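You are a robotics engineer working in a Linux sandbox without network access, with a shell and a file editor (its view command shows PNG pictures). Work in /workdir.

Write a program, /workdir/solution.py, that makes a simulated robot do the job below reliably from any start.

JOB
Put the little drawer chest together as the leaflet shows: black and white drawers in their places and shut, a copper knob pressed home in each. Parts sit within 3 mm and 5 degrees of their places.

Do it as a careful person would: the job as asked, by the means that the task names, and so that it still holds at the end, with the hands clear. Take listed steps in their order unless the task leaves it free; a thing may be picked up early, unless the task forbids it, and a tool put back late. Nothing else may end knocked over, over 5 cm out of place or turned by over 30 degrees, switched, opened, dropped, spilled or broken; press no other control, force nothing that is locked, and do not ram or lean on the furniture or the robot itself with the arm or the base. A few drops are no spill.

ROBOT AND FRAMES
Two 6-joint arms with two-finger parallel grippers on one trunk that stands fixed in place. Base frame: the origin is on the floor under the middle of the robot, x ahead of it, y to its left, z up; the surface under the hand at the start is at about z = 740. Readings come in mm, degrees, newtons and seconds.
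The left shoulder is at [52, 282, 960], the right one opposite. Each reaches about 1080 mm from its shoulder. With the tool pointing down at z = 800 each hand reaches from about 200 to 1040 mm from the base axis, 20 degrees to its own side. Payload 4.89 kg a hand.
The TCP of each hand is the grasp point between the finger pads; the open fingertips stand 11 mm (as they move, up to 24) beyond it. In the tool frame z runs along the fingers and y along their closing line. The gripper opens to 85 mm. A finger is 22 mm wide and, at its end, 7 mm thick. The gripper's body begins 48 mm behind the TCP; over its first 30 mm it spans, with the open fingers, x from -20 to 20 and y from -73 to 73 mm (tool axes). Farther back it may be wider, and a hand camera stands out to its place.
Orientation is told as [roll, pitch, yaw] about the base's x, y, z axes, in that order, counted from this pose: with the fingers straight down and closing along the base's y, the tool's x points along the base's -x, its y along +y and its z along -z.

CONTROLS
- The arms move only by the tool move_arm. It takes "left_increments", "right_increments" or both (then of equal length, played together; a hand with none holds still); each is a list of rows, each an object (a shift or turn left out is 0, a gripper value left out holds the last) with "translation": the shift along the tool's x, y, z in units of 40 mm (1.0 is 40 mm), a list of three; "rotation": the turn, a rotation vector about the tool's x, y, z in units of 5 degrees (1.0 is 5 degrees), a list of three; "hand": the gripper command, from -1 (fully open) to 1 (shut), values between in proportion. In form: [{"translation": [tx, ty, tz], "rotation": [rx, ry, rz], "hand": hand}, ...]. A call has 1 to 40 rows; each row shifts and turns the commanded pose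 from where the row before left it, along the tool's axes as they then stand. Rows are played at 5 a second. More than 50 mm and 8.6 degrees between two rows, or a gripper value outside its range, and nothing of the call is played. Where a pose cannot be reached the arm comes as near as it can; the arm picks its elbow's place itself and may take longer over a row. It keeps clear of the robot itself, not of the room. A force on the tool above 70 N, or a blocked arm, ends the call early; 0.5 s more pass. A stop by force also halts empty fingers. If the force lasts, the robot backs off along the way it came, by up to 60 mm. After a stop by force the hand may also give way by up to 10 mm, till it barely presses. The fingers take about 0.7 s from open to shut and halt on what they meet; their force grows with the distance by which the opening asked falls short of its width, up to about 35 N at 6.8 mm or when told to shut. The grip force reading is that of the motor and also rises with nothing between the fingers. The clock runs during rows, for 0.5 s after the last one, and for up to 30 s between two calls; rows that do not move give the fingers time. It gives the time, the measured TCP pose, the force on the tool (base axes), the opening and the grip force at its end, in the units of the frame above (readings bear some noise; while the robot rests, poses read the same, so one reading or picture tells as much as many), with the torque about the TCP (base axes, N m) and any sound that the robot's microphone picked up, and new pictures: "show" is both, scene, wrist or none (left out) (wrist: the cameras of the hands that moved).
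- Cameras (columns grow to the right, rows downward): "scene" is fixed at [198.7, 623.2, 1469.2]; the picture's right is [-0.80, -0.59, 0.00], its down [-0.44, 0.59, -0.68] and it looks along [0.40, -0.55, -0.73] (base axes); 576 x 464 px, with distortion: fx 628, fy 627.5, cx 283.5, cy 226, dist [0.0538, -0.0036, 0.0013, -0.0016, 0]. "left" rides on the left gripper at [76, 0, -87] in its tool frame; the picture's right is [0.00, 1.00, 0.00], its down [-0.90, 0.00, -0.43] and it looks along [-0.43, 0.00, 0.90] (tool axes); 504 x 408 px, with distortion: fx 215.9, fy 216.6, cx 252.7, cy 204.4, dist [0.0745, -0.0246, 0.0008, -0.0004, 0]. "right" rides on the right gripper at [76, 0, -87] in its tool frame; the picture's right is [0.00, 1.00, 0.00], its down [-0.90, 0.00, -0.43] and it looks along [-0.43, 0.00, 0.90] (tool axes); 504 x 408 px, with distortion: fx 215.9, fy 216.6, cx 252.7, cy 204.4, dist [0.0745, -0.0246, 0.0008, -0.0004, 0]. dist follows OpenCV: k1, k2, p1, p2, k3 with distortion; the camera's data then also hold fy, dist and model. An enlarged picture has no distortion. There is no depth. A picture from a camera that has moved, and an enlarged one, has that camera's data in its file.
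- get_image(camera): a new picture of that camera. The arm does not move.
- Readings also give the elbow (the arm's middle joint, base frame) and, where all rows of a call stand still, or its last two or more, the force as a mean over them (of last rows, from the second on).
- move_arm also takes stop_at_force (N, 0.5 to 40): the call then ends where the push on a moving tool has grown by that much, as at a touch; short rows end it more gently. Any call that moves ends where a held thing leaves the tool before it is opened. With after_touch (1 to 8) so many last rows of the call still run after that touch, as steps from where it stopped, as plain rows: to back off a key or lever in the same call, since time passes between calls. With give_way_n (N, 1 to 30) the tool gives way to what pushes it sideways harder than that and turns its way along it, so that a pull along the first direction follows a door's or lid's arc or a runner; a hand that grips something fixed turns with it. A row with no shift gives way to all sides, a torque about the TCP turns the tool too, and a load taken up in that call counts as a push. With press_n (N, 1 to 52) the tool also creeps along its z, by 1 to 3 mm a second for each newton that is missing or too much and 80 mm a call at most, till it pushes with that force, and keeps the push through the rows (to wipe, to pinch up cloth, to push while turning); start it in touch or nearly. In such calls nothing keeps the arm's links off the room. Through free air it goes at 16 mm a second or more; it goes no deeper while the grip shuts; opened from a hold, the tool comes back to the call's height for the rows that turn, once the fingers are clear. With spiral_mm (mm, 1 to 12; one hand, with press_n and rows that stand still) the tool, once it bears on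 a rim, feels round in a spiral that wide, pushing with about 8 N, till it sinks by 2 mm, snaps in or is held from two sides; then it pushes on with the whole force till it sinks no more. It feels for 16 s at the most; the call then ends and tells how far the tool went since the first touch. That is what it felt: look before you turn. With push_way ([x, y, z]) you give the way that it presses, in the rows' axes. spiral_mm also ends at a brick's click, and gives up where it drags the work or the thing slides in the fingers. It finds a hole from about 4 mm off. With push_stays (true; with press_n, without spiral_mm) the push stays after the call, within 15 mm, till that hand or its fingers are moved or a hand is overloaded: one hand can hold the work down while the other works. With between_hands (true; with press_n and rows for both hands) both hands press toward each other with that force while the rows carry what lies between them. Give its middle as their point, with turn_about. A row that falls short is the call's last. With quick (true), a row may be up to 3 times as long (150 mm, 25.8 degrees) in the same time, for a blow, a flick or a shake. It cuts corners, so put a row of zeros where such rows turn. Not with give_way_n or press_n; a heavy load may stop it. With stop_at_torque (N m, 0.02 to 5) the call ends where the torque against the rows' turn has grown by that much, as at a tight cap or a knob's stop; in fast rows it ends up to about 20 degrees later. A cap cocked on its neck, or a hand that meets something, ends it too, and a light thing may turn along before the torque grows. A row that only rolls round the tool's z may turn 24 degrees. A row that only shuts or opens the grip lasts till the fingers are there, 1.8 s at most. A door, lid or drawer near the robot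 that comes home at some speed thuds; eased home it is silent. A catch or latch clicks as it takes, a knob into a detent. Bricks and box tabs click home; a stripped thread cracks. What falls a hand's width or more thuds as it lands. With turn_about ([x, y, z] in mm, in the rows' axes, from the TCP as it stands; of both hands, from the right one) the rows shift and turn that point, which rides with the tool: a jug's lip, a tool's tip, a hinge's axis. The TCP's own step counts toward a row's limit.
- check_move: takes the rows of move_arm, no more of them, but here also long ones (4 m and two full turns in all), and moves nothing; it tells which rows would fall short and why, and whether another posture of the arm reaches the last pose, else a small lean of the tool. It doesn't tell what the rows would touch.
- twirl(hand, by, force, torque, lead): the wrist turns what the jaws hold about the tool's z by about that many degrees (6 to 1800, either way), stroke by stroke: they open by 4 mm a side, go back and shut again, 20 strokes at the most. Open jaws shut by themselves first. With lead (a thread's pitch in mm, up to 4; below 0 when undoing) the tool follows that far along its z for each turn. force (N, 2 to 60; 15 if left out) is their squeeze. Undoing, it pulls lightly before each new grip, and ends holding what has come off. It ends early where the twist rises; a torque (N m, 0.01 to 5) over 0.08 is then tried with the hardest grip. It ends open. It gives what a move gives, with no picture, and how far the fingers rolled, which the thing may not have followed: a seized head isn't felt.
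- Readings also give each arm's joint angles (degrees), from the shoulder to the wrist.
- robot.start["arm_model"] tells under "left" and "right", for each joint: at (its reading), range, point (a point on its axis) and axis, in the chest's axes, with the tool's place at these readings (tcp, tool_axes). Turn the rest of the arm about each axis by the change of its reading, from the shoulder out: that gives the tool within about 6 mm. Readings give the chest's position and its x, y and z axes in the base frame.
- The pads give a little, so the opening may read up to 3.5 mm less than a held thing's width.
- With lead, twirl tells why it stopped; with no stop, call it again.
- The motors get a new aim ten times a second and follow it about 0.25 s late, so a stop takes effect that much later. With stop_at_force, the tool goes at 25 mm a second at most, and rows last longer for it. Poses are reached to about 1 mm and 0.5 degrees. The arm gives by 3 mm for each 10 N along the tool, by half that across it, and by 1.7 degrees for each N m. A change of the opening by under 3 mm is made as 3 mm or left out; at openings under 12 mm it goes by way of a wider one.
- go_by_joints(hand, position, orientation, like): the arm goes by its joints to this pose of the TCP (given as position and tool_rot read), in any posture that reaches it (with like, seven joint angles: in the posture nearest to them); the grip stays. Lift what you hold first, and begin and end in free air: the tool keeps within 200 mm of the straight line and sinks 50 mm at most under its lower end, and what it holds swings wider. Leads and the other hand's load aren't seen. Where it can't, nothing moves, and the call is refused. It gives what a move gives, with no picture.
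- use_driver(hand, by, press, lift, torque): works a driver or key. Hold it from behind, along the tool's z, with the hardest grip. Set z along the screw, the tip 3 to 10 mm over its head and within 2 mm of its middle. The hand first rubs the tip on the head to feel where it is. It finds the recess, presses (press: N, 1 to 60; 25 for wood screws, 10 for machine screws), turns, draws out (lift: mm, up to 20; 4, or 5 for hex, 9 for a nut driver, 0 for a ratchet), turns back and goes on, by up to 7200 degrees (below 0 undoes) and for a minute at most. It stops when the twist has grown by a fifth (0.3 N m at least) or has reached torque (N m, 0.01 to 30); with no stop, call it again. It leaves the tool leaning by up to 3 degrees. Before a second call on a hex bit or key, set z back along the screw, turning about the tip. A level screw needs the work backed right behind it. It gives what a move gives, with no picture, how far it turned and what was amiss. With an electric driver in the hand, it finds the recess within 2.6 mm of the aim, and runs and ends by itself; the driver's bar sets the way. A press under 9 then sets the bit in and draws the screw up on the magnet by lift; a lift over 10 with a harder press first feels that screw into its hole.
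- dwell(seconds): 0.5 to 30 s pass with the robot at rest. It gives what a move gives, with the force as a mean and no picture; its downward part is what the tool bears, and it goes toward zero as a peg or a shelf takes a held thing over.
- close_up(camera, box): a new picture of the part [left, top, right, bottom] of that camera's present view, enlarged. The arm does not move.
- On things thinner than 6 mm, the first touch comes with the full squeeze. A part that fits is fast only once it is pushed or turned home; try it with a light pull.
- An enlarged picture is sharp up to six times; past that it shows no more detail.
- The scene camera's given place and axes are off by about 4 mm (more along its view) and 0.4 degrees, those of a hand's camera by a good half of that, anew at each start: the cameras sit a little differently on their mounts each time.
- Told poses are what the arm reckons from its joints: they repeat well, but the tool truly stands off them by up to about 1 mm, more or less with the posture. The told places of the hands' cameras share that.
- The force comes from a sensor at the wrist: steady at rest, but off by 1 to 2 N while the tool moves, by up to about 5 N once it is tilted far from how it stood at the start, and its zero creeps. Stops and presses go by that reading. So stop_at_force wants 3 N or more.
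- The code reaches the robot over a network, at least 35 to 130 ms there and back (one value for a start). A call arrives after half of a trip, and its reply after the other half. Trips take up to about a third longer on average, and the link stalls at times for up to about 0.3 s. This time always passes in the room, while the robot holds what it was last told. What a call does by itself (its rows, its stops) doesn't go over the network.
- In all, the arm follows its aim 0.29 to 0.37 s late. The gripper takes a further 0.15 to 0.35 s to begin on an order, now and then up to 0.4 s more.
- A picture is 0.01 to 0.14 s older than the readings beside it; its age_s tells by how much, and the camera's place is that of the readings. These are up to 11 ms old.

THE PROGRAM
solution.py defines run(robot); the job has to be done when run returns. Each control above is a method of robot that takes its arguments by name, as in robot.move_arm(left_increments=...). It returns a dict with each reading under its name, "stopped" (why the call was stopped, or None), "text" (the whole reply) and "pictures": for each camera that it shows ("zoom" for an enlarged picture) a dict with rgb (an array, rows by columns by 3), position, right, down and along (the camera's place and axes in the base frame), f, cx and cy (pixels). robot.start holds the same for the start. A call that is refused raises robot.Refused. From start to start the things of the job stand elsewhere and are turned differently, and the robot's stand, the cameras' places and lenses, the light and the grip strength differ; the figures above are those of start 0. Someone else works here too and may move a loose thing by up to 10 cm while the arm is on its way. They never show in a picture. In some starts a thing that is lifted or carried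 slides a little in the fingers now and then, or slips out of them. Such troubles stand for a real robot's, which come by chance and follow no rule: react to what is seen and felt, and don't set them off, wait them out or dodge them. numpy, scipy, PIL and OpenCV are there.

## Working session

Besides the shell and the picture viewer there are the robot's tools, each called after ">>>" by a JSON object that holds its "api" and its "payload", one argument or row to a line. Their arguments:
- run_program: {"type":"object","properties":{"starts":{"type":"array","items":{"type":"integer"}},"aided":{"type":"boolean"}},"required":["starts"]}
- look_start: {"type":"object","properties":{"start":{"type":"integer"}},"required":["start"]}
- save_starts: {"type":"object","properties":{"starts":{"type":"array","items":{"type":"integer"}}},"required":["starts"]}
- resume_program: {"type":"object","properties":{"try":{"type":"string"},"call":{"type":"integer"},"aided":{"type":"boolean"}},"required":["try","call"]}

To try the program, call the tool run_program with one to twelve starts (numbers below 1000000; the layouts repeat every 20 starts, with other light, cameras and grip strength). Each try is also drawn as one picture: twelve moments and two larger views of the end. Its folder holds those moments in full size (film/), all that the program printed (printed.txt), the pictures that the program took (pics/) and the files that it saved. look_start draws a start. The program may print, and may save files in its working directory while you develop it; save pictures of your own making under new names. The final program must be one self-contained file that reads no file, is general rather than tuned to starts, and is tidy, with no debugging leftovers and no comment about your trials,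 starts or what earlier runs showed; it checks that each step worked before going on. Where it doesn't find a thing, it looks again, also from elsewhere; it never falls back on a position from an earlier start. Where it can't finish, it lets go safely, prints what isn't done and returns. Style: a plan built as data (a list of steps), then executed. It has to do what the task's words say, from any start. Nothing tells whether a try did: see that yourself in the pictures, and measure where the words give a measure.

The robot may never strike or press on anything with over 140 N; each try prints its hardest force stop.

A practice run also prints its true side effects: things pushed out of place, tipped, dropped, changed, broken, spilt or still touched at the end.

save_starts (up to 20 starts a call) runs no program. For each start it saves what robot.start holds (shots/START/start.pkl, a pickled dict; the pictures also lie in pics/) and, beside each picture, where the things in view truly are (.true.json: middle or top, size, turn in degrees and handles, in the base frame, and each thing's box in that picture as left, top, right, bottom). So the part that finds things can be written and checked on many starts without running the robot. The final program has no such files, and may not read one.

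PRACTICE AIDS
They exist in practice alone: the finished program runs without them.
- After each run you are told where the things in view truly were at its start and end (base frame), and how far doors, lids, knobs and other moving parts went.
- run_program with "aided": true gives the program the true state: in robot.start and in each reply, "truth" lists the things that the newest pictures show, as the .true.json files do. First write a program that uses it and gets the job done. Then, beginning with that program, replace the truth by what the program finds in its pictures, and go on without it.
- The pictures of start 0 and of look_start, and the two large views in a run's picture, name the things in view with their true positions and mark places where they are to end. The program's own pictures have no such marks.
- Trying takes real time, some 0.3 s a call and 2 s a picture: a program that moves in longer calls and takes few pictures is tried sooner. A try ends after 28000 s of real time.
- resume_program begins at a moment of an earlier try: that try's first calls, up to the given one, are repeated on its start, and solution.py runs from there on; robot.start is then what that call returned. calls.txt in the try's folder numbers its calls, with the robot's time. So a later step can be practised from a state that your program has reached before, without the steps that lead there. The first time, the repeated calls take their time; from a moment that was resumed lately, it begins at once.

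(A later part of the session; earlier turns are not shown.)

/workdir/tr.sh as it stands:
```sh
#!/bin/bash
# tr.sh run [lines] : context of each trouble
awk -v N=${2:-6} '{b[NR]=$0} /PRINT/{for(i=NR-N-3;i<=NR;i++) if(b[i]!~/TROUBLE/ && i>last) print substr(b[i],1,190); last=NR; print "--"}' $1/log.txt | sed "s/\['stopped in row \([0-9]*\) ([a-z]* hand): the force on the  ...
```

>>> {"api": "run_program", "payload": {
  "starts": [20,21,22,23,27,36,37,38,39,31],
  "aided": true
}}

```text
start 20: the program ran to its end; ended at 923 s after 443 calls; force stops 0; side effects: none; picture: runs/033_start20/film.png
truly, at the start (base frame, mm): chest frame middle [468.0, 79.0, 798.0], turned 97.0 degrees; black mini drawer middle [674.0, 332.0, 762.0], turned -85.0 degrees; white mini drawer middle [525.0, 273.0, 762.0], turned -94.0 degrees; white mini drawer middle [492.0, -56.0, 762.0], turned -66.0 degrees; black mini drawer middle [562.0, -186.0, 762.0], turned -80.0 degrees; copper knob middle [596.0, 47.0, 750.0], turned 173.0 degrees; copper knob middle [594.0, -107.0, 750.0], turned -146.0 degrees; copper knob middle [691.0, 163.0, 750.0], turned -15.0 degrees; copper knob middle [603.0, 104.0, 750.0], turned -36.0 degrees; knob block middle [690.0, -150.0, 748.0], turned -90.0 degrees; steel ball middle [702.0, -451.0, 762.0], turned 90.0 degrees; drawer chest leaflet middle [877.0, 91.0, 873.0], turned -85.0 degrees; steel ball middle [748.0, -451.0, 762.0], turned 90.0 degrees; steel ball middle [702.0, -497.0, 762.0], turned 90.0 degrees; steel ball middle [748.0, -497.0, 762.0], turned 90.0 degrees
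truly, at the end (base frame, mm): chest frame middle [522.0, 89.0, 798.0], turned -91.0 degrees; black mini drawer middle [517.0, 59.0, 828.0], turned -91.0 degrees; white mini drawer middle [517.0, 120.0, 828.0], turned -91.0 degrees; white mini drawer middle [516.0, 58.0, 782.0], turned -91.0 degrees; black mini drawer middle [517.0, 120.0, 782.0], turned -91.0 degrees; copper knob middle [464.0, 120.0, 781.0], turned 90.0 degrees; copper knob middle [463.0, 58.0, 781.0], turned 90.0 degrees; copper knob middle [464.0, 121.0, 827.0], turned 94.0 degrees; copper knob middle [464.0, 60.0, 827.0], turned 91.0 degrees; ball cage middle [560.0, -510.0, 752.0], turned -80.0 degrees; turntable base middle [570.0, -760.0, 778.0], turned -90.0 degrees
The chest is put together.

start 21: the program ran to its end; ended at 872 s after 443 calls; force stops 0; side effects: none; picture: runs/033_start21/film.png
truly, at the start (base frame, mm): chest frame middle [554.0, 46.0, 798.0], turned 58.0 degrees; black mini drawer middle [438.0, 297.0, 762.0], turned -52.0 degrees; white mini drawer middle [609.0, 215.0, 762.0], turned -112.0 degrees; white mini drawer middle [525.0, -106.0, 762.0], turned -96.0 degrees; black mini drawer middle [473.0, -227.0, 762.0], turned -97.0 degrees; copper knob middle [747.0, 150.0, 750.0], turned 143.0 degrees; copper knob middle [543.0, -321.0, 750.0], turned -179.0 degrees; copper knob middle [715.0, -22.0, 750.0], turned -83.0 degrees; copper knob middle [748.0, -131.0, 750.0], turned -173.0 degrees; knob block middle [690.0, -200.0, 748.0], turned -90.0 degrees
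truly, at the end (base frame, mm): chest frame middle [577.0, 49.0, 798.0], turned -91.0 degrees; black mini drawer middle [572.0, 80.0, 782.0], turned -91.0 degrees; white mini drawer middle [573.0, 80.0, 828.0], turned -91.0 degrees; white mini drawer middle [572.0, 18.0, 782.0], turned -91.0 degrees; black mini drawer middle [572.0, 19.0, 828.0], turned -91.0 degrees; copper knob middle [519.0, 19.0, 781.0], turned -93.0 degrees; copper knob middle [530.0, -185.0, 750.0], turned 90.0 degrees; copper knob middle [520.0, 81.0, 781.0], turned 101.0 degrees; copper knob middle [520.0, 80.0, 827.0], turned -93.0 degrees; knob block middle [690.0, -200.0, 748.0], turned -90.0 degrees; steel ball middle [702.0, -501.0, 762.0], turned 90.0 degrees; ball cage middle [560.0, -560.0, 752.0], turned -80.0 degrees; steel ball middle [748.0, -501.0, 762.0], turned 90.0 degrees; drawer chest leaflet middle [894.0, 30.0, 873.0], turned -90.0 degrees; steel ball middle [702.0, -547.0, 762.0], turned 90.0 degrees
put in the bottom left drawer: the drawer is not where it was expected
put in the top right knob: no free way for the right arm
lift the hands: no free way for the right arm
lift the hands: no free way for the right arm
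lift the hands: no free way for the right arm
lift the hands: no free way for the right arm
DEBUG STOP

start 22: the program ran to its end; ended at 965 s after 483 calls; force stops 0; side effects: none; picture: runs/033_start22/film.png
truly, at the start (base frame, mm): chest frame middle [679.0, 195.0, 798.0], turned 158.0 degrees; black mini drawer middle [534.0, 479.0, 762.0], turned -119.0 degrees; white mini drawer middle [679.0, 342.0, 762.0], turned -90.0 degrees; white mini drawer middle [617.0, 41.0, 762.0], turned -107.0 degrees; black mini drawer middle [618.0, -84.0, 762.0], turned -133.0 degrees; copper knob middle [534.0, 119.0, 750.0], turned 70.0 degrees; copper knob middle [497.0, 234.0, 750.0], turned 54.0 degrees; copper knob middle [768.0, 76.0, 750.0], turned -150.0 degrees; copper knob middle [809.0, 198.0, 750.0], turned 98.0 degrees; knob block middle [740.0, -50.0, 748.0], turned -90.0 degrees
truly, at the end (base frame, mm): chest frame middle [656.0, 194.0, 798.0], turned -90.0 degrees; black mini drawer middle [651.0, 225.0, 782.0], turned -90.0 degrees; white mini drawer middle [651.0, 224.0, 828.0], turned -90.0 degrees; white mini drawer middle [651.0, 163.0, 782.0], turned -90.0 degrees; black mini drawer middle [651.0, 164.0, 828.0], turned -90.0 degrees; copper knob middle [598.0, 163.0, 781.0], turned -91.0 degrees; copper knob middle [598.0, 225.0, 781.0], turned 92.0 degrees; copper knob middle [598.0, 224.0, 827.0], turned -91.0 degrees; copper knob middle [599.0, 163.0, 827.0], turned 94.0 degrees; turntable base middle [620.0, -660.0, 778.0], turned -90.0 degrees
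The chest is put together.

start 23: the program ran to its end; ended at 1096 s after 591 calls; force stops 0; side effects: none; picture: runs/033_start23/film.png
truly, at the start (base frame, mm): chest frame middle [655.0, 74.0, 798.0], turned 20.0 degrees; black mini drawer middle [597.0, 336.0, 762.0], turned -59.0 degrees; white mini drawer middle [669.0, 227.0, 762.0], turned -89.0 degrees; white mini drawer middle [508.0, -9.0, 762.0], turned -85.0 degrees; black mini drawer middle [627.0, -195.0, 762.0], turned -103.0 degrees; copper knob middle [671.0, -414.0, 750.0], turned -38.0 degrees; copper knob middle [540.0, -140.0, 750.0], turned -132.0 degrees; copper knob middle [802.0, -59.0, 750.0], turned 157.0 degrees; copper knob middle [449.0, -129.0, 750.0], turned 15.0 degrees; knob block middle [740.0, -200.0, 748.0], turned -90.0 degrees
truly, at the end (base frame, mm): chest frame middle [657.0, 111.0, 798.0], turned -91.0 degrees; black mini drawer middle [653.0, 143.0, 782.0], turned -91.0 degrees; white mini drawer middle [653.0, 143.0, 828.0], turned -91.0 degrees; white mini drawer middle [651.0, 81.0, 782.0], turned -91.0 degrees; black mini drawer middle [652.0, 80.0, 828.0], turned -91.0 degrees; copper knob middle [598.0, 82.0, 781.0], turned 73.0 degrees; copper knob middle [599.0, 81.0, 827.0], turned 90.0 degrees; copper knob middle [600.0, 144.0, 781.0], turned 140.0 degrees; ball cage middle [610.0, -560.0, 752.0], turned -80.0 degrees
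put in the bottom left drawer: the drawer has slid in the fingers
put in the bottom right drawer: the drawer is not where it was expected
put in the top left drawer: no free way for the left arm
The chest is put together.

start 27: the program ran to its end; ended at 819 s after 453 calls; force stops 0; side effects: none; picture: runs/033_start27/film.png
truly, at the start (base frame, mm): chest frame middle [776.0, 164.0, 798.0], turned 138.0 degrees; black mini drawer middle [587.0, 472.0, 762.0], turned -49.0 degrees; white mini drawer middle [777.0, 319.0, 762.0], turned -60.0 degrees; white mini drawer middle [660.0, 7.0, 762.0], turned -87.0 degrees; black mini drawer middle [699.0, -89.0, 762.0], turned -89.0 degrees; copper knob middle [662.0, 115.0, 750.0], turned -1.0 degrees; copper knob middle [604.0, -172.0, 750.0], turned 149.0 degrees; copper knob middle [840.0, -90.0, 750.0], turned 75.0 degrees; copper knob middle [485.0, 63.0, 750.0], turned 65.0 degrees; ball cage middle [660.0, -410.0, 752.0], turned -80.0 degrees
truly, at the end (base frame, mm): chest frame middle [655.0, 173.0, 798.0], turned -92.0 degrees; black mini drawer middle [651.0, 204.0, 782.0], turned -92.0 degrees; white mini drawer middle [651.0, 204.0, 828.0], turned -92.0 degrees; white mini drawer middle [649.0, 141.0, 782.0], turned -91.0 degrees; black mini drawer middle [649.0, 142.0, 828.0], turned -92.0 degrees; copper knob middle [596.0, 143.0, 781.0], turned 90.0 degrees; copper knob middle [598.0, 206.0, 827.0], turned 106.0 degrees; copper knob middle [596.0, 144.0, 827.0], turned -93.0 degrees; copper knob middle [598.0, 206.0, 781.0], turned 100.0 degrees
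The chest is put together.

start 36: the program ran to its end; ended at 834 s after 438 calls; force stops 0; side effects: none; picture: runs/033_start36/film.png
truly, at the start (base frame, mm): chest frame middle [684.0, 211.0, 798.0], turned -81.0 degrees; black mini drawer middle [675.0, 376.0, 762.0], turned -112.0 degrees; white mini drawer middle [550.0, 235.0, 762.0], turned -119.0 degrees; white mini drawer middle [573.0, -96.0, 762.0], turned -96.0 degrees; black mini drawer middle [545.0, -211.0, 762.0], turned -112.0 degrees; copper knob middle [410.0, -34.0, 750.0], turned -169.0 degrees; copper knob middle [536.0, 18.0, 750.0], turned 166.0 degrees; copper knob middle [643.0, 8.0, 750.0], turned -57.0 degrees; copper knob middle [574.0, 85.0, 750.0], turned -81.0 degrees; knob block middle [690.0, -150.0, 748.0], turned -90.0 degrees
truly, at the end (base frame, mm): chest frame middle [656.0, 192.0, 798.0], turned -90.0 degrees; black mini drawer middle [650.0, 223.0, 782.0], turned -90.0 degrees; white mini drawer middle [650.0, 162.0, 782.0], turned -90.0 degrees; white mini drawer middle [651.0, 223.0, 828.0], turned -90.0 degrees; black mini drawer middle [651.0, 161.0, 828.0], turned -90.0 degrees; copper knob middle [598.0, 162.0, 781.0], turned 102.0 degrees; copper knob middle [597.0, 223.0, 781.0], turned 130.0 degrees; copper knob middle [598.0, 223.0, 827.0], turned 96.0 degrees; copper knob middle [598.0, 161.0, 827.0], turned 92.0 degrees; ball cage middle [560.0, -510.0, 752.0], turned -80.0 degrees; turntable base middle [570.0, -760.0, 778.0], turned -90.0 degrees
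The chest is put together.

start 37: the program ran to its end; ended at 964 s after 505 calls; force stops 0; side effects: none; picture: runs/033_start37/film.png
truly, at the start (base frame, mm): chest frame middle [674.0, 208.0, 798.0], turned -87.0 degrees; black mini drawer middle [562.0, 486.0, 762.0], turned -123.0 degrees; white mini drawer middle [639.0, 361.0, 762.0], turned -96.0 degrees; white mini drawer middle [632.0, 20.0, 762.0], turned -88.0 degrees; black mini drawer middle [480.0, -29.0, 762.0], turned -101.0 degrees; copper knob middle [582.0, 93.0, 750.0], turned 58.0 degrees; copper knob middle [440.0, 230.0, 750.0], turned 25.0 degrees; copper knob middle [476.0, -121.0, 750.0], turned 40.0 degrees; copper knob middle [649.0, 97.0, 750.0], turned -147.0 degrees
truly, at the end (base frame, mm): chest frame middle [574.0, 193.0, 798.0], turned -89.0 degrees; black mini drawer middle [570.0, 162.0, 828.0], turned -89.0 degrees; white mini drawer middle [570.0, 162.0, 782.0], turned -89.0 degrees; white mini drawer middle [569.0, 224.0, 828.0], turned -89.0 degrees; black mini drawer middle [568.0, 225.0, 782.0], turned -89.0 degrees; copper knob middle [517.0, 161.0, 781.0], turned -80.0 degrees; copper knob middle [516.0, 224.0, 781.0], turned -87.0 degrees; copper knob middle [517.0, 161.0, 827.0], turned 92.0 degrees; turntable base middle [620.0, -660.0, 778.0], turned -90.0 degrees
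put in the top right drawer: the drawer has slid in the fingers
The chest is put together.

start 38: the program ran to its end; ended at 939 s after 502 calls; force stops 0; side effects: none; picture: runs/033_start38/film.png
truly, at the start (base frame, mm): chest frame middle [732.0, 203.0, 798.0], turned 98.0 degrees; black mini drawer middle [489.0, 320.0, 762.0], turned -92.0 degrees; white mini drawer middle [541.0, 196.0, 762.0], turned -80.0 degrees; white mini drawer middle [526.0, 92.0, 762.0], turned -71.0 degrees; black mini drawer middle [561.0, -42.0, 762.0], turned -78.0 degrees; copper knob middle [624.0, 153.0, 750.0], turned 96.0 degrees; copper knob middle [727.0, 92.0, 750.0], turned -110.0 degrees; copper knob middle [646.0, 46.0, 750.0], turned -139.0 degrees; copper knob middle [613.0, -179.0, 750.0], turned 19.0 degrees; knob block middle [740.0, -100.0, 748.0], turned -90.0 degrees; drawer chest leaflet middle [946.0, 184.0, 873.0], turned -90.0 degrees
truly, at the end (base frame, mm): chest frame middle [661.0, 191.0, 798.0], turned -92.0 degrees; black mini drawer middle [657.0, 222.0, 782.0], turned -92.0 degrees; white mini drawer middle [657.0, 222.0, 828.0], turned -92.0 degrees; white mini drawer middle [655.0, 159.0, 782.0], turned -91.0 degrees; black mini drawer middle [656.0, 160.0, 828.0], turned -92.0 degrees; copper knob middle [604.0, 224.0, 781.0], turned 89.0 degrees; copper knob middle [603.0, 162.0, 827.0], turned -86.0 degrees; copper knob middle [605.0, 223.0, 827.0], turned -93.0 degrees; copper knob middle [602.0, 161.0, 781.0], turned 102.0 degrees; turntable base middle [620.0, -710.0, 778.0], turned -90.0 degrees; ball cage middle [610.0, -460.0, 752.0], turned -80.0 degrees
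The chest is put together.

start 39: the program ran to its end; ended at 1252 s after 611 calls; force stops 0; side effects: none; picture: runs/033_start39/film.png
truly, at the start (base frame, mm): chest frame middle [571.0, 98.0, 798.0], turned -77.0 degrees; black mini drawer middle [547.0, 348.0, 762.0], turned -69.0 degrees; white mini drawer middle [453.0, 224.0, 762.0], turned -95.0 degrees; white mini drawer middle [497.0, -90.0, 762.0], turned -90.0 degrees; black mini drawer middle [568.0, -203.0, 762.0], turned -84.0 degrees; copper knob middle [722.0, -18.0, 750.0], turned 60.0 degrees; copper knob middle [746.0, -151.0, 750.0], turned 67.0 degrees; copper knob middle [469.0, 114.0, 750.0], turned -120.0 degrees; copper knob middle [681.0, 163.0, 750.0], turned -18.0 degrees; knob block middle [690.0, -150.0, 748.0], turned -90.0 degrees; steel ball middle [702.0, -451.0, 762.0], turned 90.0 degrees; steel ball middle [748.0, -451.0, 762.0], turned 90.0 degrees; ball cage middle [560.0, -510.0, 752.0], turned -80.0 degrees; steel ball middle [702.0, -497.0, 762.0], turned 90.0 degrees; steel ball middle [748.0, -497.0, 762.0], turned 90.0 degrees; steel ball middle [702.0, -543.0, 762.0], turned 90.0 degrees
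truly, at the end (base frame, mm): chest frame middle [600.0, 90.0, 798.0], turned -91.0 degrees; black mini drawer middle [596.0, 122.0, 782.0], turned -91.0 degrees; white mini drawer middle [594.0, 59.0, 782.0], turned -91.0 degrees; white mini drawer middle [596.0, 121.0, 828.0], turned -91.0 degrees; black mini drawer middle [595.0, 60.0, 828.0], turned -91.0 degrees; copper knob middle [541.0, 60.0, 781.0], turned 87.0 degrees; copper knob middle [542.0, 61.0, 827.0], turned 102.0 degrees; copper knob middle [543.0, 123.0, 781.0], turned 90.0 degrees; copper knob middle [543.0, 122.0, 827.0], turned -91.0 degrees; ball cage middle [560.0, -510.0, 752.0], turned -80.0 degrees; turntable base middle [570.0, -760.0, 778.0], turned -90.0 degrees
put in the bottom left drawer: the drawer slipped out of the left hand
put in the bottom left drawer: the drawer has slid in the fingers
put in the top right drawer: the drawer is not where it was expected
put in the top left knob: the knob slipped out of the left hand
The chest is put together.

start 31: the program ran to its end; ended at 840 s after 452 calls; force stops 0; side effects: none; picture: runs/033_start31/film.png
truly, at the start (base frame, mm): chest frame middle [618.0, 79.0, 798.0], turned 127.0 degrees; black mini drawer middle [565.0, 371.0, 762.0], turned -123.0 degrees; white mini drawer middle [475.0, 238.0, 762.0], turned -98.0 degrees; white mini drawer middle [557.0, -68.0, 762.0], turned -90.0 degrees; black mini drawer middle [432.0, -111.0, 762.0], turned -92.0 degrees; copper knob middle [461.0, 78.0, 750.0], turned -153.0 degrees; copper knob middle [787.0, -251.0, 750.0], turned -37.0 degrees; copper knob middle [745.0, 1.0, 750.0], turned 47.0 degrees; copper knob middle [692.0, 204.0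, 750.0], turned -134.0 degrees; knob block middle [690.0, -150.0, 748.0], turned -90.0 degrees
truly, at the end (base frame, mm): chest frame middle [637.0, 73.0, 798.0], turned -90.0 degrees; black mini drawer middle [633.0, 42.0, 828.0], turned -90.0 degrees; white mini drawer middle [632.0, 103.0, 828.0], turned -90.0 degrees; white mini drawer middle [632.0, 41.0, 782.0], turned -89.0 degrees; black mini drawer middle [631.0, 104.0, 782.0], turned -89.0 degrees; copper knob middle [579.0, 103.0, 781.0], turned -91.0 degrees; copper knob middle [579.0, 41.0, 781.0], turned -114.0 degrees; copper knob middle [580.0, 42.0, 827.0], turned 97.0 degrees; copper knob middle [579.0, 103.0, 827.0], turned 92.0 degrees; ball cage middle [560.0, -510.0, 752.0], turned -80.0 degrees; turntable base middle [570.0, -760.0, 778.0], turned -90.0 degrees
The chest is put together.
```

```bash
cd /workdir; python pushes.py 033 | grep -v "\* => pitch -\?0\.[0-9] " | sed -E 's/\|e[-0-9.]+//g' | cut -c1-150; echo; python pushes.py 033 | grep " p " | sed -E 's/\|e[-0-9.]+//g' | cut -c1-130; ./tr.sh runs/033_start21 9 | cut -c1-170 | sed -n '12,34p'; ./tr.sh runs/033_start23 8 | cut -c1-170 | sed -n '21,30p'; ls runs/033_start2[13]/way*
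```

```text
033_start20
   br i 276 z783.2 <5.2 m0.66> 12(1|0.4) 22(2|0.5) 26(2|0.0) => pitch 3.8 yaw -1.7
033_start21
033_start22
033_start23
033_start27
033_start31
033_start36
033_start37
   bl i 294 z781.6 <2.0 m0.77> 13(1|0.4) 20(1|0.6)* => pitch 1.7 yaw 0.7
   br i 338 z781.8 <3.0 m0.76> 12(0|-0.4) 18(0|-0.4)* => pitch 2.5 yaw 0.7
033_start38
   tr i 447 z827.8 <1.7 m0.67> 13(2|0.2) 20(3|0.2)* => pitch 1.4 yaw -1.4
033_start39

   br p 320 z782.7 19(-0|-0.1) 28(-1|0.0) 36(-1|0.3)* => pitch -0.1 yaw -0.6
--
[423] pick_up right knob[ 544. -321.] [ -7.5 0. 16.4 0. 0. 180. ] t 832.8
[427] fit knob 0.79 [ 543.7 -321.7 750.4 0. -0. -178.3] d [ 0.4 1.1 0.4 -0. 0.5] err [ 0.7 -0.7 0.4]
[429] mv r {'stop_at_force': 7} [ 551. -320.9 766.2] [-0.1 0.1 1.5] F [ 1.1 -0.4 0.3] T [ 4. 18. 2.] gap 29.1 []
[430] fit knob 0.84 [ 543.9 -322. 750.2 -0. -0. -178.2] d [-0.1 0.2 0.2 -0. 0.1] err [ 0.9 -1. 0.2]
[433] fit knob HELD 0.66 [ 543.3 -321.7 762.9 0.2 -0.5 -177.9] d [ 0.4 0. 0.4 -0.5 0.1] err [ 0.3 -0.7 0.9]
[433] put_down right [ 530. -184.4 750. 0. 0. 0. ] t 851.2
[435] fit knob HELD 0.62 [ 531.1 -181. 762.5 0.3 -0.9 -0.6] d [ 0.2 0. 0.3 -0.4 -0.2] err [0.1 3. 0.5]
[437] mv r {'stop_at_force': 4} [ 522.4 -186.7 766.5] [ 0.1 -1. -179.6] F [1.2 0.1 0.7] T [-1. 16. 1.] gap 19.5 STOP 6
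[441] fit knob 0.81 [ 529.3 -182.7 749.4 0. -0. 0.4] d [-0.9 1.4 -0.6 -0. 0. ] err [-0.7 2.3 -0.6]
[441] state [(0.0, -0.0, 1), (-0.2, -0.0, 1), (-0.5, -0.0, 1), (-0.1, None, 0)]
[441] insert_knob top right t 867.8
[441] PRINT put in the top right knob: no free way for the right arm
--
[441] lift_hands t 867.8
[443] PRINT lift the hands: no free way for the right arm
--
[443] lift_hands t 872.1
[443] PRINT lift the hands: no free way for the right arm
--
[443] lift_hands t 872.1
[443] PRINT lift the hands: no free way for the right arm
--
[170] fit drawer 0.05 [506.1 1.8 739.8 -0. -0. 20.9] d [-2.2 11.2 -0.2 -0. 15.8] err [ 19.1 -59.2 -0.2]
[170] PRINT put in the bottom right drawer: the drawer is not where it was expected
--
[254] fit drawer 0.87 [589.6 78.6 761.1 0.1 -2.5 -1.1] d err [-0.4 0.6 1.1]
[257] mv r {'stop_at_force': 8} [570.4 79.3 807.9] [ 0. -27.9 -0.6] F [-0.2 -0.6 -0.1] T [-1. 8. 7.] gap 0.0 []
[261] fit chest 0.87 [642.9 109.4 740.2 0. -0. -0.3] d [ 0.6 0.2 0.2 -0. 0.3] err [-0.1 0.4 0.2]
[262] fit drawer 0.87 [638.6 78.7 760.1 0. -0.1 -0.2] d err [0.5 0.7 0.1]
[262] state [(-0.3, None, 0), (-0.3, None, 0)]
[262] insert_drawer top left t 485.4
[262] relocate t 485.4
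runs/033_start21/way441.pkl
runs/033_start21/way443.pkl
runs/033_start23/way263.pkl
```

```bash
cd /workdir && wc -l src/*.py && cat mk.sh && cat src/a_*.py src/b_*.py
```

```text
   60 src/a_base.py
   65 src/b_arm.py
  157 src/c_shapes.py
  126 src/d_vision.py
   84 src/e_spot.py
   78 src/f_scene.py
  243 src/g_arms.py
  146 src/h_job.py
  132 src/i_carry.py
  117 src/j_chest.py
  228 src/k_fit.py
   79 src/l_plan.py
   40 src/x_collect.py
   84 src/z_debug.py
 1639 total
#!/bin/bash
# mk.sh [final]
cd /workdir; if [ "$1" = final ]; then cat src/[a-w]_*.py > solution.py; else cat src/[a-w]_*.py src/z_debug.py > solution.py; fi
python -m py_compile solution.py && wc -l solution.py
"""Puts the little drawer chest together: four drawers into the frame, then a knob into each.

Lengths are in mm, angles in degrees, forces in newtons. Places are 4 x 4 frames in the robot's base
frame. A hand's frame has its origin at the TCP, z toward the wrist and x away from its camera. The
frames of the chest and the drawers lie under their middles with x from front to back; a knob's frame
lies at its middle with x toward the peg.
"""
import heapq
import itertools
from collections.abc import Callable
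from contextlib import suppress
from dataclasses import dataclass

import cv2
import numpy as np
from numpy.linalg import inv, norm
from scipy.spatial.transform import Rotation

TABLE = 740.0
SIDES = {"left": 1, "right": -1}
OTHER = {"left": "right", "right": "left"}
HAND_TO_TOOL = np.diag([-1.0, 1.0, -1.0])


class Trouble(Exception):
    """A step did not go as it should."""


# ---------------------------------------------------------------- frames

def frame(x=0.0, y=0.0, z=0.0, roll=0.0, pitch=0.0, yaw=0.0):
    place = np.eye(4)
    place[:3, :3] = Rotation.from_euler("xyz", [roll, pitch, yaw], degrees=True).as_matrix()
    place[:3, 3] = x, y, z
    return place


def figures(place):
    """The six figures that frame() takes."""
    return np.r_[place[:3, 3], Rotation.from_matrix(place[:3, :3]).as_euler("xyz", degrees=True)]


def apply(place, points):
    return np.asarray(points, float) @ place[:3, :3].T + place[:3, 3]


def wrap(angle):
    return (angle + 180.0) % 360.0 - 180.0


def apart(a, b):
    """The distance and the angle between two frames."""
    turn = Rotation.from_matrix(a[:3, :3].T @ b[:3, :3])
    return norm(a[:3, 3] - b[:3, 3]), np.degrees(turn.magnitude())


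def raised(place, by):
    return frame(z=by) @ place


# ---------------------------------------------------------------- the shape of the arms

def fingertip(gap):
    """How far the fingertips stand beyond the TCP at this opening."""
    return np.sqrt(57.15 ** 2 - (gap / 2 - 4.9) ** 2) - 32.2


def hand_spheres(gap):
    """Rows of x, y, z and radius that cover the gripper and its camera."""
    tip, y = -fingertip(gap), gap / 2
    elbow = np.array([y + 25, tip + 50])
    root = np.array([55 + gap / 12, 64 + gap / 3.6])
    half = [(x, y + 3.5, tip + z, 3.5) for x in (-7.5, 0, 7.5) for z in (3.5, 9, 15, 21, 27, 34)]
    half += [(x, y + 9, tip + z, 5) for x in (-4, 4) for z in (20, 28, 36)]
    half += [(x, y + 8, tip + 45, 8) for x in (-7, 7)]
    half += [(x, *(elbow + share * (root - elbow)), 8) for x in (-7, 7) for share in (0, 0.33, 0.67, 1)]
    half += [(x, y / 2 + 10, tip / 2 + 62, 12) for x in (-8, 8)] + [(0, 25, 90, 24)]
    half += [(47, y, z, 7) for y in (4, 11) for z in (87, 100, 113)]
    whole = [(0, 0, 115, 43), (0, 0, 155, 43), (0, 0, 195, 45), (-84, 0, 102, 25), (-55, 0, 125, 22)]
    return np.array(half + [(x, -y, z, r) for x, y, z, r in half] + whole)


def heading(side, place):
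    """The direction of the arm's plane, in degrees, with the hand at this place."""
    x, y, _ = apply(place, [0, 0, 242]) - [60, 420 * SIDES[side], 0]
    return np.degrees(np.arctan2(y, x) + SIDES[side] * np.arcsin(134 / max(np.hypot(x, y), 134)))


def arm_spheres(side, place):
    """Spheres that cover the links with the hand at this place, or None if it is out of reach."""
    up, back = np.array([0.0, 0.0, 1.0]), place[:3, 2]
    ahead, across = frame(yaw=heading(side, place))[:3, :2].T
    inward = -SIDES[side] * across
    base, wrist = np.array([60, 420 * SIDES[side], 960]), apply(place, [0, 0, 242])
    link = np.cross(across, back)
    link /= norm(link)
    fore = wrist - 100 * link - 134 * inward
    span = norm(fore - base)
    if not 230 < span < 800 or link @ place[:3, 0] < np.cos(np.radians(168)) or abs(across @ back) > 0.9:
        return None
    rise = np.arctan2((fore - base) @ up, (fore - base) @ ahead)
    rise += np.arccos((425 ** 2 + span ** 2 - 392 ** 2) / (2 * 425 * span))
    elbow = base + 425 * (np.cos(rise) * ahead + np.sin(rise) * up)
    links = [(wrist - 20 * back, wrist + 25 * back, 48, 2), (wrist - 50 * link, wrist - 120 * link, 48, 3),
             (fore + 80 * inward, fore - 10 * inward, 48, 3), (fore, elbow, 50, 8),
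             (elbow + 138 * inward, base + 138 * inward, 65, 6)]
    return np.array([(*point, radius) for a, b, radius, count in links for point in np.linspace(a, b, count)])


def placed(place, spheres):
    return np.c_[apply(place, spheres[:, :3]), spheres[:, 3]]


def tween(side, places, step, turn):
    """Frames along straight legs through these places; the hand never turns past the end of its wrist."""
    marks = [figures(place) for place in places]
    for mark, place in zip(marks, places):
        mark[5] = heading(side, place) + wrap(mark[5] - heading(side, place))
    legs = []
    for a, b in zip(marks, marks[1:]):
        count = int(max(norm(b[:3] - a[:3]) / step, norm(b[3:] - a[3:]) / turn)) + 1
        legs += [frame(*mark) for mark in np.linspace(a, b, count + 1)]
    return legs
```

```bash
cd /workdir && cat src/g_*.py src/h_*.py
```

```text
# ---------------------------------------------------------------- moving and looking

OPEN = 85.0
OPENING = {"drawer": 67.0, "knob": 29.0}
ROWS_A_CALL = 40
LATTICE = 20.0


def row(a, b):
    """The row of move_arm that leads from one hand frame to the next."""
    step = inv(a) @ b
    turn = Rotation.from_matrix(step[:3, :3]).as_rotvec(degrees=True)
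    return {"translation": (HAND_TO_TOOL @ step[:3, 3] / 40).tolist(), "rotation": (HAND_TO_TOOL @ turn / 5).tolist()}


def at_level(place, z):
    return raised(place, z - place[2, 3])


def search_lattice(side, start, goal, free):
    """Neighbouring free places from the start to beside the goal, shifted and turned in stages; or None."""
    stages = tween(side, [start, goal], np.inf, 15.0)
    target = np.r_[(goal - start)[:2, 3] / LATTICE, len(stages) - 1]
    moves = [(x, y, 0) for x in (-1, 0, 1) for y in (-1, 0, 1) if x or y] + [(0, 0, -1), (0, 0, 1)]
    queue, seen = [(0.0, (0, 0, 0), 0.0, [])], {(0, 0, 0)}
    while queue and len(seen) < 6000:
        _, node, cost, trail = heapq.heappop(queue)
        place = stages[node[2]].copy()
        place[:2, 3] = start[:2, 3] + LATTICE * np.array(node[:2])
        if not free(place):
            continue
        if norm(target - node) < 1:
            return [*trail, place]
        for move in moves:
            beside = tuple(np.add(node, move))
            if beside not in seen and 0 <= beside[2] < len(stages):
                seen.add(beside)
                further = cost + norm(move)
                heapq.heappush(queue, (further + 2 * norm(target - beside), beside, further, [*trail, place]))
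    return None


def find_way(side, start, goal, free):
    """The corners of a free way between two places at one level, or None."""
    def straight(a, b):
        return all(map(free, tween(side, [a, b], 12, 6.0)))

    trail = [start] if straight(start, goal) else search_lattice(side, start, goal, free)
    if trail is None:
        return None
    way, ahead = [start], [*trail[1:], goal]
    while ahead:
        skip = next((count for count in range(len(ahead) - 1, 0, -1) if straight(way[-1], ahead[count])), 0)
        way, ahead = [*way, ahead[skip]], ahead[skip + 1:]
    return way


class Link:
    """The robot and its newest readings."""

    def __init__(self, robot):
        self.robot, self.reading = robot, dict(robot.start)

    def call(self, control, **arguments):
        try:
            self.reading = {**self.reading, **getattr(self.robot, control)(**arguments)}
        except self.robot.Refused as refusal:
            raise Trouble(f"{control} was refused: {refusal}") from refusal
        return self.reading


class Arm:
    def __init__(self, side, link, scene):
        self.side, self.link, self.scene = side, link, scene
        self.other = None
        self.rest = frame(380, 600 * SIDES[side], 1100)
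        self.held = self.in_hand = None
        self.heard = ""
        self.offset = np.zeros(6)
        self.lens = link.reading["pictures"][side]
        self.camera = inv(self.place) @ camera_frame(self.lens)
        self.correction = None

    def reads(self, name):
        return self.link.reading[f"{self.side}_{name}"]

    @property
    def told(self):
        return np.r_[self.reads("position"), self.reads("tool_rot")]

    @property
    def place(self):
        """Where the hand is, in step with the place that its camera last told."""
        return frame(*self.told + self.offset)

    @property
    def gap(self):
        return self.reads("finger_gap")

    @property
    def parked(self):
        return apart(self.place, self.rest)[0] < 20

    @property
    def load_height(self):
        return placed(self.held.place, self.held.points)[:, 2].min() - TABLE

    def room(self, place, gap, solids, other=None, load=None):
        """How far the arm, with a load of spheres in its hand, would stay from these boxes; -inf if out of reach."""
        links = arm_spheres(self.side, place)
        if links is None:
            return -np.inf
        hand = hand_spheres(gap) if load is None else np.r_[hand_spheres(gap), load]
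        mine = np.r_[placed(place, hand), links]
        other = self.other.rest if other is None else other
        theirs = np.r_[placed(other, hand_spheres(OPEN)[-5:]), arm_spheres(self.other.side, other)]
        between = norm(mine[:, None, :3] - theirs[:, :3], axis=2) - mine[:, 3:] - theirs[:, 3]
        return min(clearance(mine, solids), between.min() - 15)

    def play(self, rows, **options):
        """Plays rows; tells whether they ran to their end."""
        self.heard = ""
        for start in range(0, len(rows), ROWS_A_CALL):
            reply = self.link.call("move_arm", **{f"{self.side}_increments": rows[start:start + ROWS_A_CALL]}, **options)
            self.heard += " ".join(line for line in reply["text"].splitlines() if line.startswith("heard"))
            if self.held:
                self.held.place = self.place @ self.in_hand
                if self.gap < GRIP_WIDTH[self.held.kind] - 6:
                    kind, self.held = self.held.kind, None
                    raise Trouble(f"the {kind} slipped out of the {self.side} hand")
            if reply["stopped"]:
                return False
        return True

    def rows(self, places, step, gap=None):
        frames = tween(self.side, [self.place, *places], step, 7.0)
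        hand = {} if gap is None else {"hand": 1 - 2 * gap / OPEN}
        return [{**row(a, b), **hand} for a, b in zip(frames, frames[1:])] + [hand] * 2

    def move(self, *places, step=40.0, gap=None):
        """Goes through these places in free air."""
        if not self.play(self.rows(places, step, gap)):
            raise Trouble(f"the {self.side} arm was stopped: {self.link.reading['stopped']}")
        if apart(self.place, places[-1])[0] > 25:
            raise Trouble(f"the {self.side} arm fell short")

    def settle(self, place):
        """Goes exactly to a place nearby."""
        for _ in range(3):
            distance, angle = apart(self.place, place)
            if distance < 0.45 and angle < 0.45:
                return
            self.move(place, step=10)

    def feel(self, place, force, step=5.0):
        """Goes slowly toward a place; tells whether it got there without meeting this force."""
        return self.play(self.rows([place], step), stop_at_force=force)

    def set_gap(self, gap):
        self.play([{"hand": 1 - 2 * gap / OPEN}])

    def set_down(self):
        """Lowers the held thing till it rests. Opens a little first, so that it comes to rest between the fingers."""
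        self.feel(raised(self.place, -self.load_height - 2.5), force=4, step=2)
        kind, self.held = self.held.kind, None
        self.set_gap(GRIP_WIDTH[kind] + 4)
        self.set_gap(OPENING[kind])

    def levels(self, goal):
        """Heights to travel at, the best first: an empty hand keeps high, a load stays close over the table."""
        z = self.place[2, 3]
        if self.held:
            return z - self.load_height + np.array([12, 30, 56, 135, 220])
        return max(z, goal[2, 3], TABLE + 170), TABLE + 250, TABLE + 170, TABLE + 350

    def travel(self, goal, gap=None):
        """Goes up or down, across and to the goal, clear of all that is known and of the other arm."""
        solids, other = self.scene.solids(without=[self.held]), self.other.place
        load = placed(self.in_hand, self.held.points) if self.held else None
        width = self.gap if gap is None else gap
        ends = [(end, self.room(end, width, solids, other, load)) for end in (self.place, goal)]

        def free(place):
            wanted = min(room - 1 + norm(place[:2, 3] - end[:2, 3]) / 5 for end, room in ends)
            return self.room(place, width, solids, other, load) > np.clip(wanted, 1, 9)

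        for level in self.levels(goal):
            start, above = at_level(self.place, level), at_level(goal, level)
            down = tween(self.side, [self.place, start], 12, 6.0) if level < self.place[2, 3] else []
            if all(map(free, down + tween(self.side, [above, goal], 12, 6.0))):
                if way := find_way(self.side, start, above, free):
                    if abs(width - self.gap) > 3:
                        self.move(start)
                        self.set_gap(gap)
                    return self.move(*way, goal, step=20 if self.held else 40)
        raise Trouble(f"no free way for the {self.side} arm")

    def hop(self, goal, gap):
        """Goes straight to a goal near by if the way is free, else over the top."""
        solids = self.scene.solids()
        way = tween(self.side, [self.place, goal], 8, 5.0)
        if any(self.room(place, width, solids, self.other.place) < 4 for place in way for width in (gap, self.gap)):
            return self.travel(goal, gap)
        self.move(goal, step=20, gap=gap)
        self.set_gap(gap)

    def park(self):
        if not self.parked:
            self.travel(self.rest, gap=OPEN)

    def take_turn(self):
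        """Sends the other arm out of the way."""
        self.other.park()

    def close_up(self, window):
        picture = self.link.call("close_up", camera=self.side, box=[int(edge) for edge in window])["pictures"]["zoom"]
        self.offset = figures(camera_frame(picture) @ inv(self.camera)) - self.told
        if self.held:
            self.held.place = self.place @ self.in_hand
        correction = self.place[:3, :3] @ (np.zeros(3) if self.correction is None else self.correction)
        return View(picture, correction, moved(self.place, hand_solids(self.gap)))

    def look_at(self, thing, around=10.0):
        """A close-up of a thing and this much around it."""
        corners = [end for solid in padded(thing.solids, around) for line in box_lines(solid) for end in line]
        seen = apply(inv(self.place @ self.camera), corners)
        pixels = self.lens["f"] * seen[:, :2] / np.maximum(seen[:, 2:], 20) + [self.lens["cx"], self.lens["cy"]]
        size = np.array(self.lens["rgb"].shape[1::-1])
        low, high = np.clip([pixels.min(axis=0), pixels.max(axis=0)], 0, size)
        half = size / 2 * max(1 / 6, *(high - low) / size)
        middle = np.clip((low + high) / 2, half, size - half)
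        return self.close_up([*middle - half, *middle + half])

    def calibrate(self):
        """Finds how the camera sits on its mount from where the open fingers show."""
        self.correction = None
        edges = finger_edges(self.gap)
        place, match = self.close_up([112, 160, 392, 387]).fit(lambda *_: edges, self.place, (8, 8, 8, 0.3, 0.3, 0.3))
        if match < 0.6:
            raise Trouble(f"the {self.side} camera does not show its fingers well")
        self.correction = -(inv(self.place) @ place)[:3, 3]


# ---------------------------------------------------------------- finding the things

OVERVIEWS = [(side, frame(x, y * SIDES[side], 1120)) for stops in (
    ((500, 370), (700, 370), (700, 120), (500, 120)), ((600, 250), (780, 200), (600, 20), (400, 150)))
    for side in SIDES for x, y in stops]
WORK_AREA = np.array([(250, -520), (960, 600)])
GOOD_MATCH = {"chest": 0.55, "drawer": 0.55, "knob": 0.42, "block": 0.7}
ON_TABLE = (8, 8, 3, 0, 0, 8)


def resting(kind, place):
    x, y, *_, yaw = figures(place)
    return frame(x, y, TABLE + RESTING_HEIGHT[kind], yaw=yaw)


class Job:
    """The robot, its two arms and what it knows."""

    def __init__(self, robot):
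        self.link, self.scene = Link(robot), Scene()
        self.left, self.right = (Arm(side, self.link, self.scene) for side in SIDES)
        self.left.other, self.right.other = self.right, self.left
        self.arms = {"left": self.left, "right": self.right}
        self.surveyed = self.inspected = self.troubled = False

    def nearest_arms(self, place):
        return (self.left, self.right) if place[1, 3] > 40 else (self.right, self.left)

    def best_fit(self, view, thing, guesses, span):
        solids = view.solids + self.scene.solids(without=[thing])
        return max((view.fit(thing.edges, guess, span, solids) for guess in guesses), key=lambda fit: fit[1])

    def locate(self, arm, thing, span=ON_TABLE, guesses=None, view=None):
        """The exact place of a thing that is about where it is thought to be."""
        view = view or arm.look_at(thing)
        if guesses is None:
            guesses = [resting(thing.kind, thing.place) if span is ON_TABLE else thing.place]
        place, match = self.best_fit(view, thing, guesses, span)
        if match < 0.8 * GOOD_MATCH[thing.kind]:
            raise Trouble(f"the {thing.kind} is not where it was expected")
        return place

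    def measure(self, arm, thing, span=ON_TABLE, guesses=None):
        self.scene.update(thing, self.locate(arm, thing, span, guesses))


def park(job):
    for arm in sorted(job.arms.values(), key=lambda arm: -SIDES[arm.side] * arm.place[1, 3]):
        arm.park()


def calibrate(job):
    park(job)
    for arm in job.arms.values():
        if arm.correction is None:
            arm.move(arm.rest @ frame(*np.random.uniform(-30, 30, 2)), gap=OPEN)
            arm.calibrate()


def drawer_colour(view, drawer):
    inside = view.colour(apply(drawer.place, [(x, y, 40) for x in range(-40, 41, 5) for y in range(-24, 25, 6)]))
    return "white" if inside.mean() > 0.8 * np.median(view.rgb) else "black"


def examine(job, arm, kind, guess):
    """Takes a close look at something that was spotted, and notes it if it is what it seemed."""
    scene, thing = job.scene, Thing(kind, guess)
    view = arm.look_at(thing, around=14)
    thing.seen_from = view.eye
    turns = range(0, 360, 30) if kind == "knob" else (0, 180)
    span = (10, 10, 1, 0, 0, 18) if kind == "knob" else (9, 9, 2, 0, 0, 7)
    thing.place, match = job.best_fit(view, thing, [guess @ frame(yaw=turn) for turn in turns], span)
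    if match < GOOD_MATCH[kind] or clearance(placed(thing.place, thing.points), scene.solids()) < -6:
        return
    if kind == "chest":
        if apart(thing.place, scene.chest.place)[1] > 90:
            thing.place = thing.place @ frame(yaw=180)
        scene.update(scene.chest, thing.place)
        scene.chest_seen, scene.front_known = True, False
        cover = padded([solid for part in [scene.chest, *scene.fitted] for solid in part.solids], 3)
        scene.loose = [part for part in scene.loose if not hidden(part.place[None, :3, 3], part.seen_from, cover)[0]]
    elif kind != "knob" or coppery(view.colour(apply(thing.place, KNOB_HEAD))):
        thing.colour = drawer_colour(view, thing) if kind == "drawer" else ""
        scene.loose.append(thing)


def scan(job, arm):
    """Notes all new things that show from where the hand is."""
    scene, view = job.scene, arm.close_up([84, 0, 420, 272])

    def try_out(kind, guesses, height):
        for guess in guesses:
            inside = ((WORK_AREA[0] < guess[:2, 3]) & (guess[:2, 3] < WORK_AREA[1])).all()
            wanted = kind in scene.missing() or (kind == "block" and not scene.lying("block"))
            if inside and wanted and not hidden(apply(guess, [(0, 0, height)]), view.eye, padded(scene.solids(), 3))[0]:
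                examine(job, arm, kind, guess)

    for foot in spot_leaflet_feet(view, view.solids + [solid for thing in scene.things for solid in thing.solids]):
        scene.add_leaflet(foot, view.eye)
    for kind, face in TOP_FACES.items():
        try_out(kind, spot_faces(view, *face), face[2])
    try_out("knob", spot_knobs(view, view.solids + scene.solids()), 0)


def survey(job):
    """Looks over the whole table afresh, and from more places while something is missing."""
    scene = job.scene
    scene.loose, scene.chest_seen = [], False
    for count, (side, place) in enumerate(OVERVIEWS):
        if count >= len(OVERVIEWS) / 2 and not scene.missing():
            break
        arm = job.arms[side]
        arm.take_turn()
        arm.travel(place, gap=OPEN)
        scan(job, arm)
    if scene.missing():
        raise Trouble("not found: " + ", ".join(sorted(scene.missing())))
    job.surveyed = True


def face_chest(job, side_on, arms):
    """Brings a hand to where its camera sees that face of the chest; gives the arm."""
    for arm, back in itertools.product(arms, (130, 90, 50)):
        place = job.scene.chest.place @ frame(yaw=side_on) @ frame(-back, 0, 190, pitch=-back / 6)
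        if arm.room(place, OPEN, job.scene.solids()) > 10:
            arm.take_turn()
            arm.travel(place, gap=OPEN)
            return arm
    raise Trouble("no hand can get a view of the chest")


def find_front(job):
    """Looks at the long face of the chest that is nearer to the robot: it has the dividers or it has not."""
    scene, chest = job.scene, job.scene.chest
    turn = 0 if chest.place[0, 0] > 0 else 180
    arm = face_chest(job, turn, job.nearest_arms(chest.place))
    if not scene.fitted:
        view, facing = arm.look_at(chest), chest.place @ frame(yaw=turn)
        back, _ = job.best_fit(view, chest, [resting("chest", facing) @ frame(yaw=180)], ON_TABLE)
        facing, cross = back @ frame(yaw=180), dotted(DIVIDER_LINES, 3)
        cross = cross[~hidden(apply(facing, cross[:, :3]), view.eye, view.solids + scene.solids([chest]))]
        chest.place = facing if view.match(*view.trace(cross, facing)[:2], 1.5)[0] > 0.3 else back
    job.measure(arm, chest)
    scene.front_known = True
```

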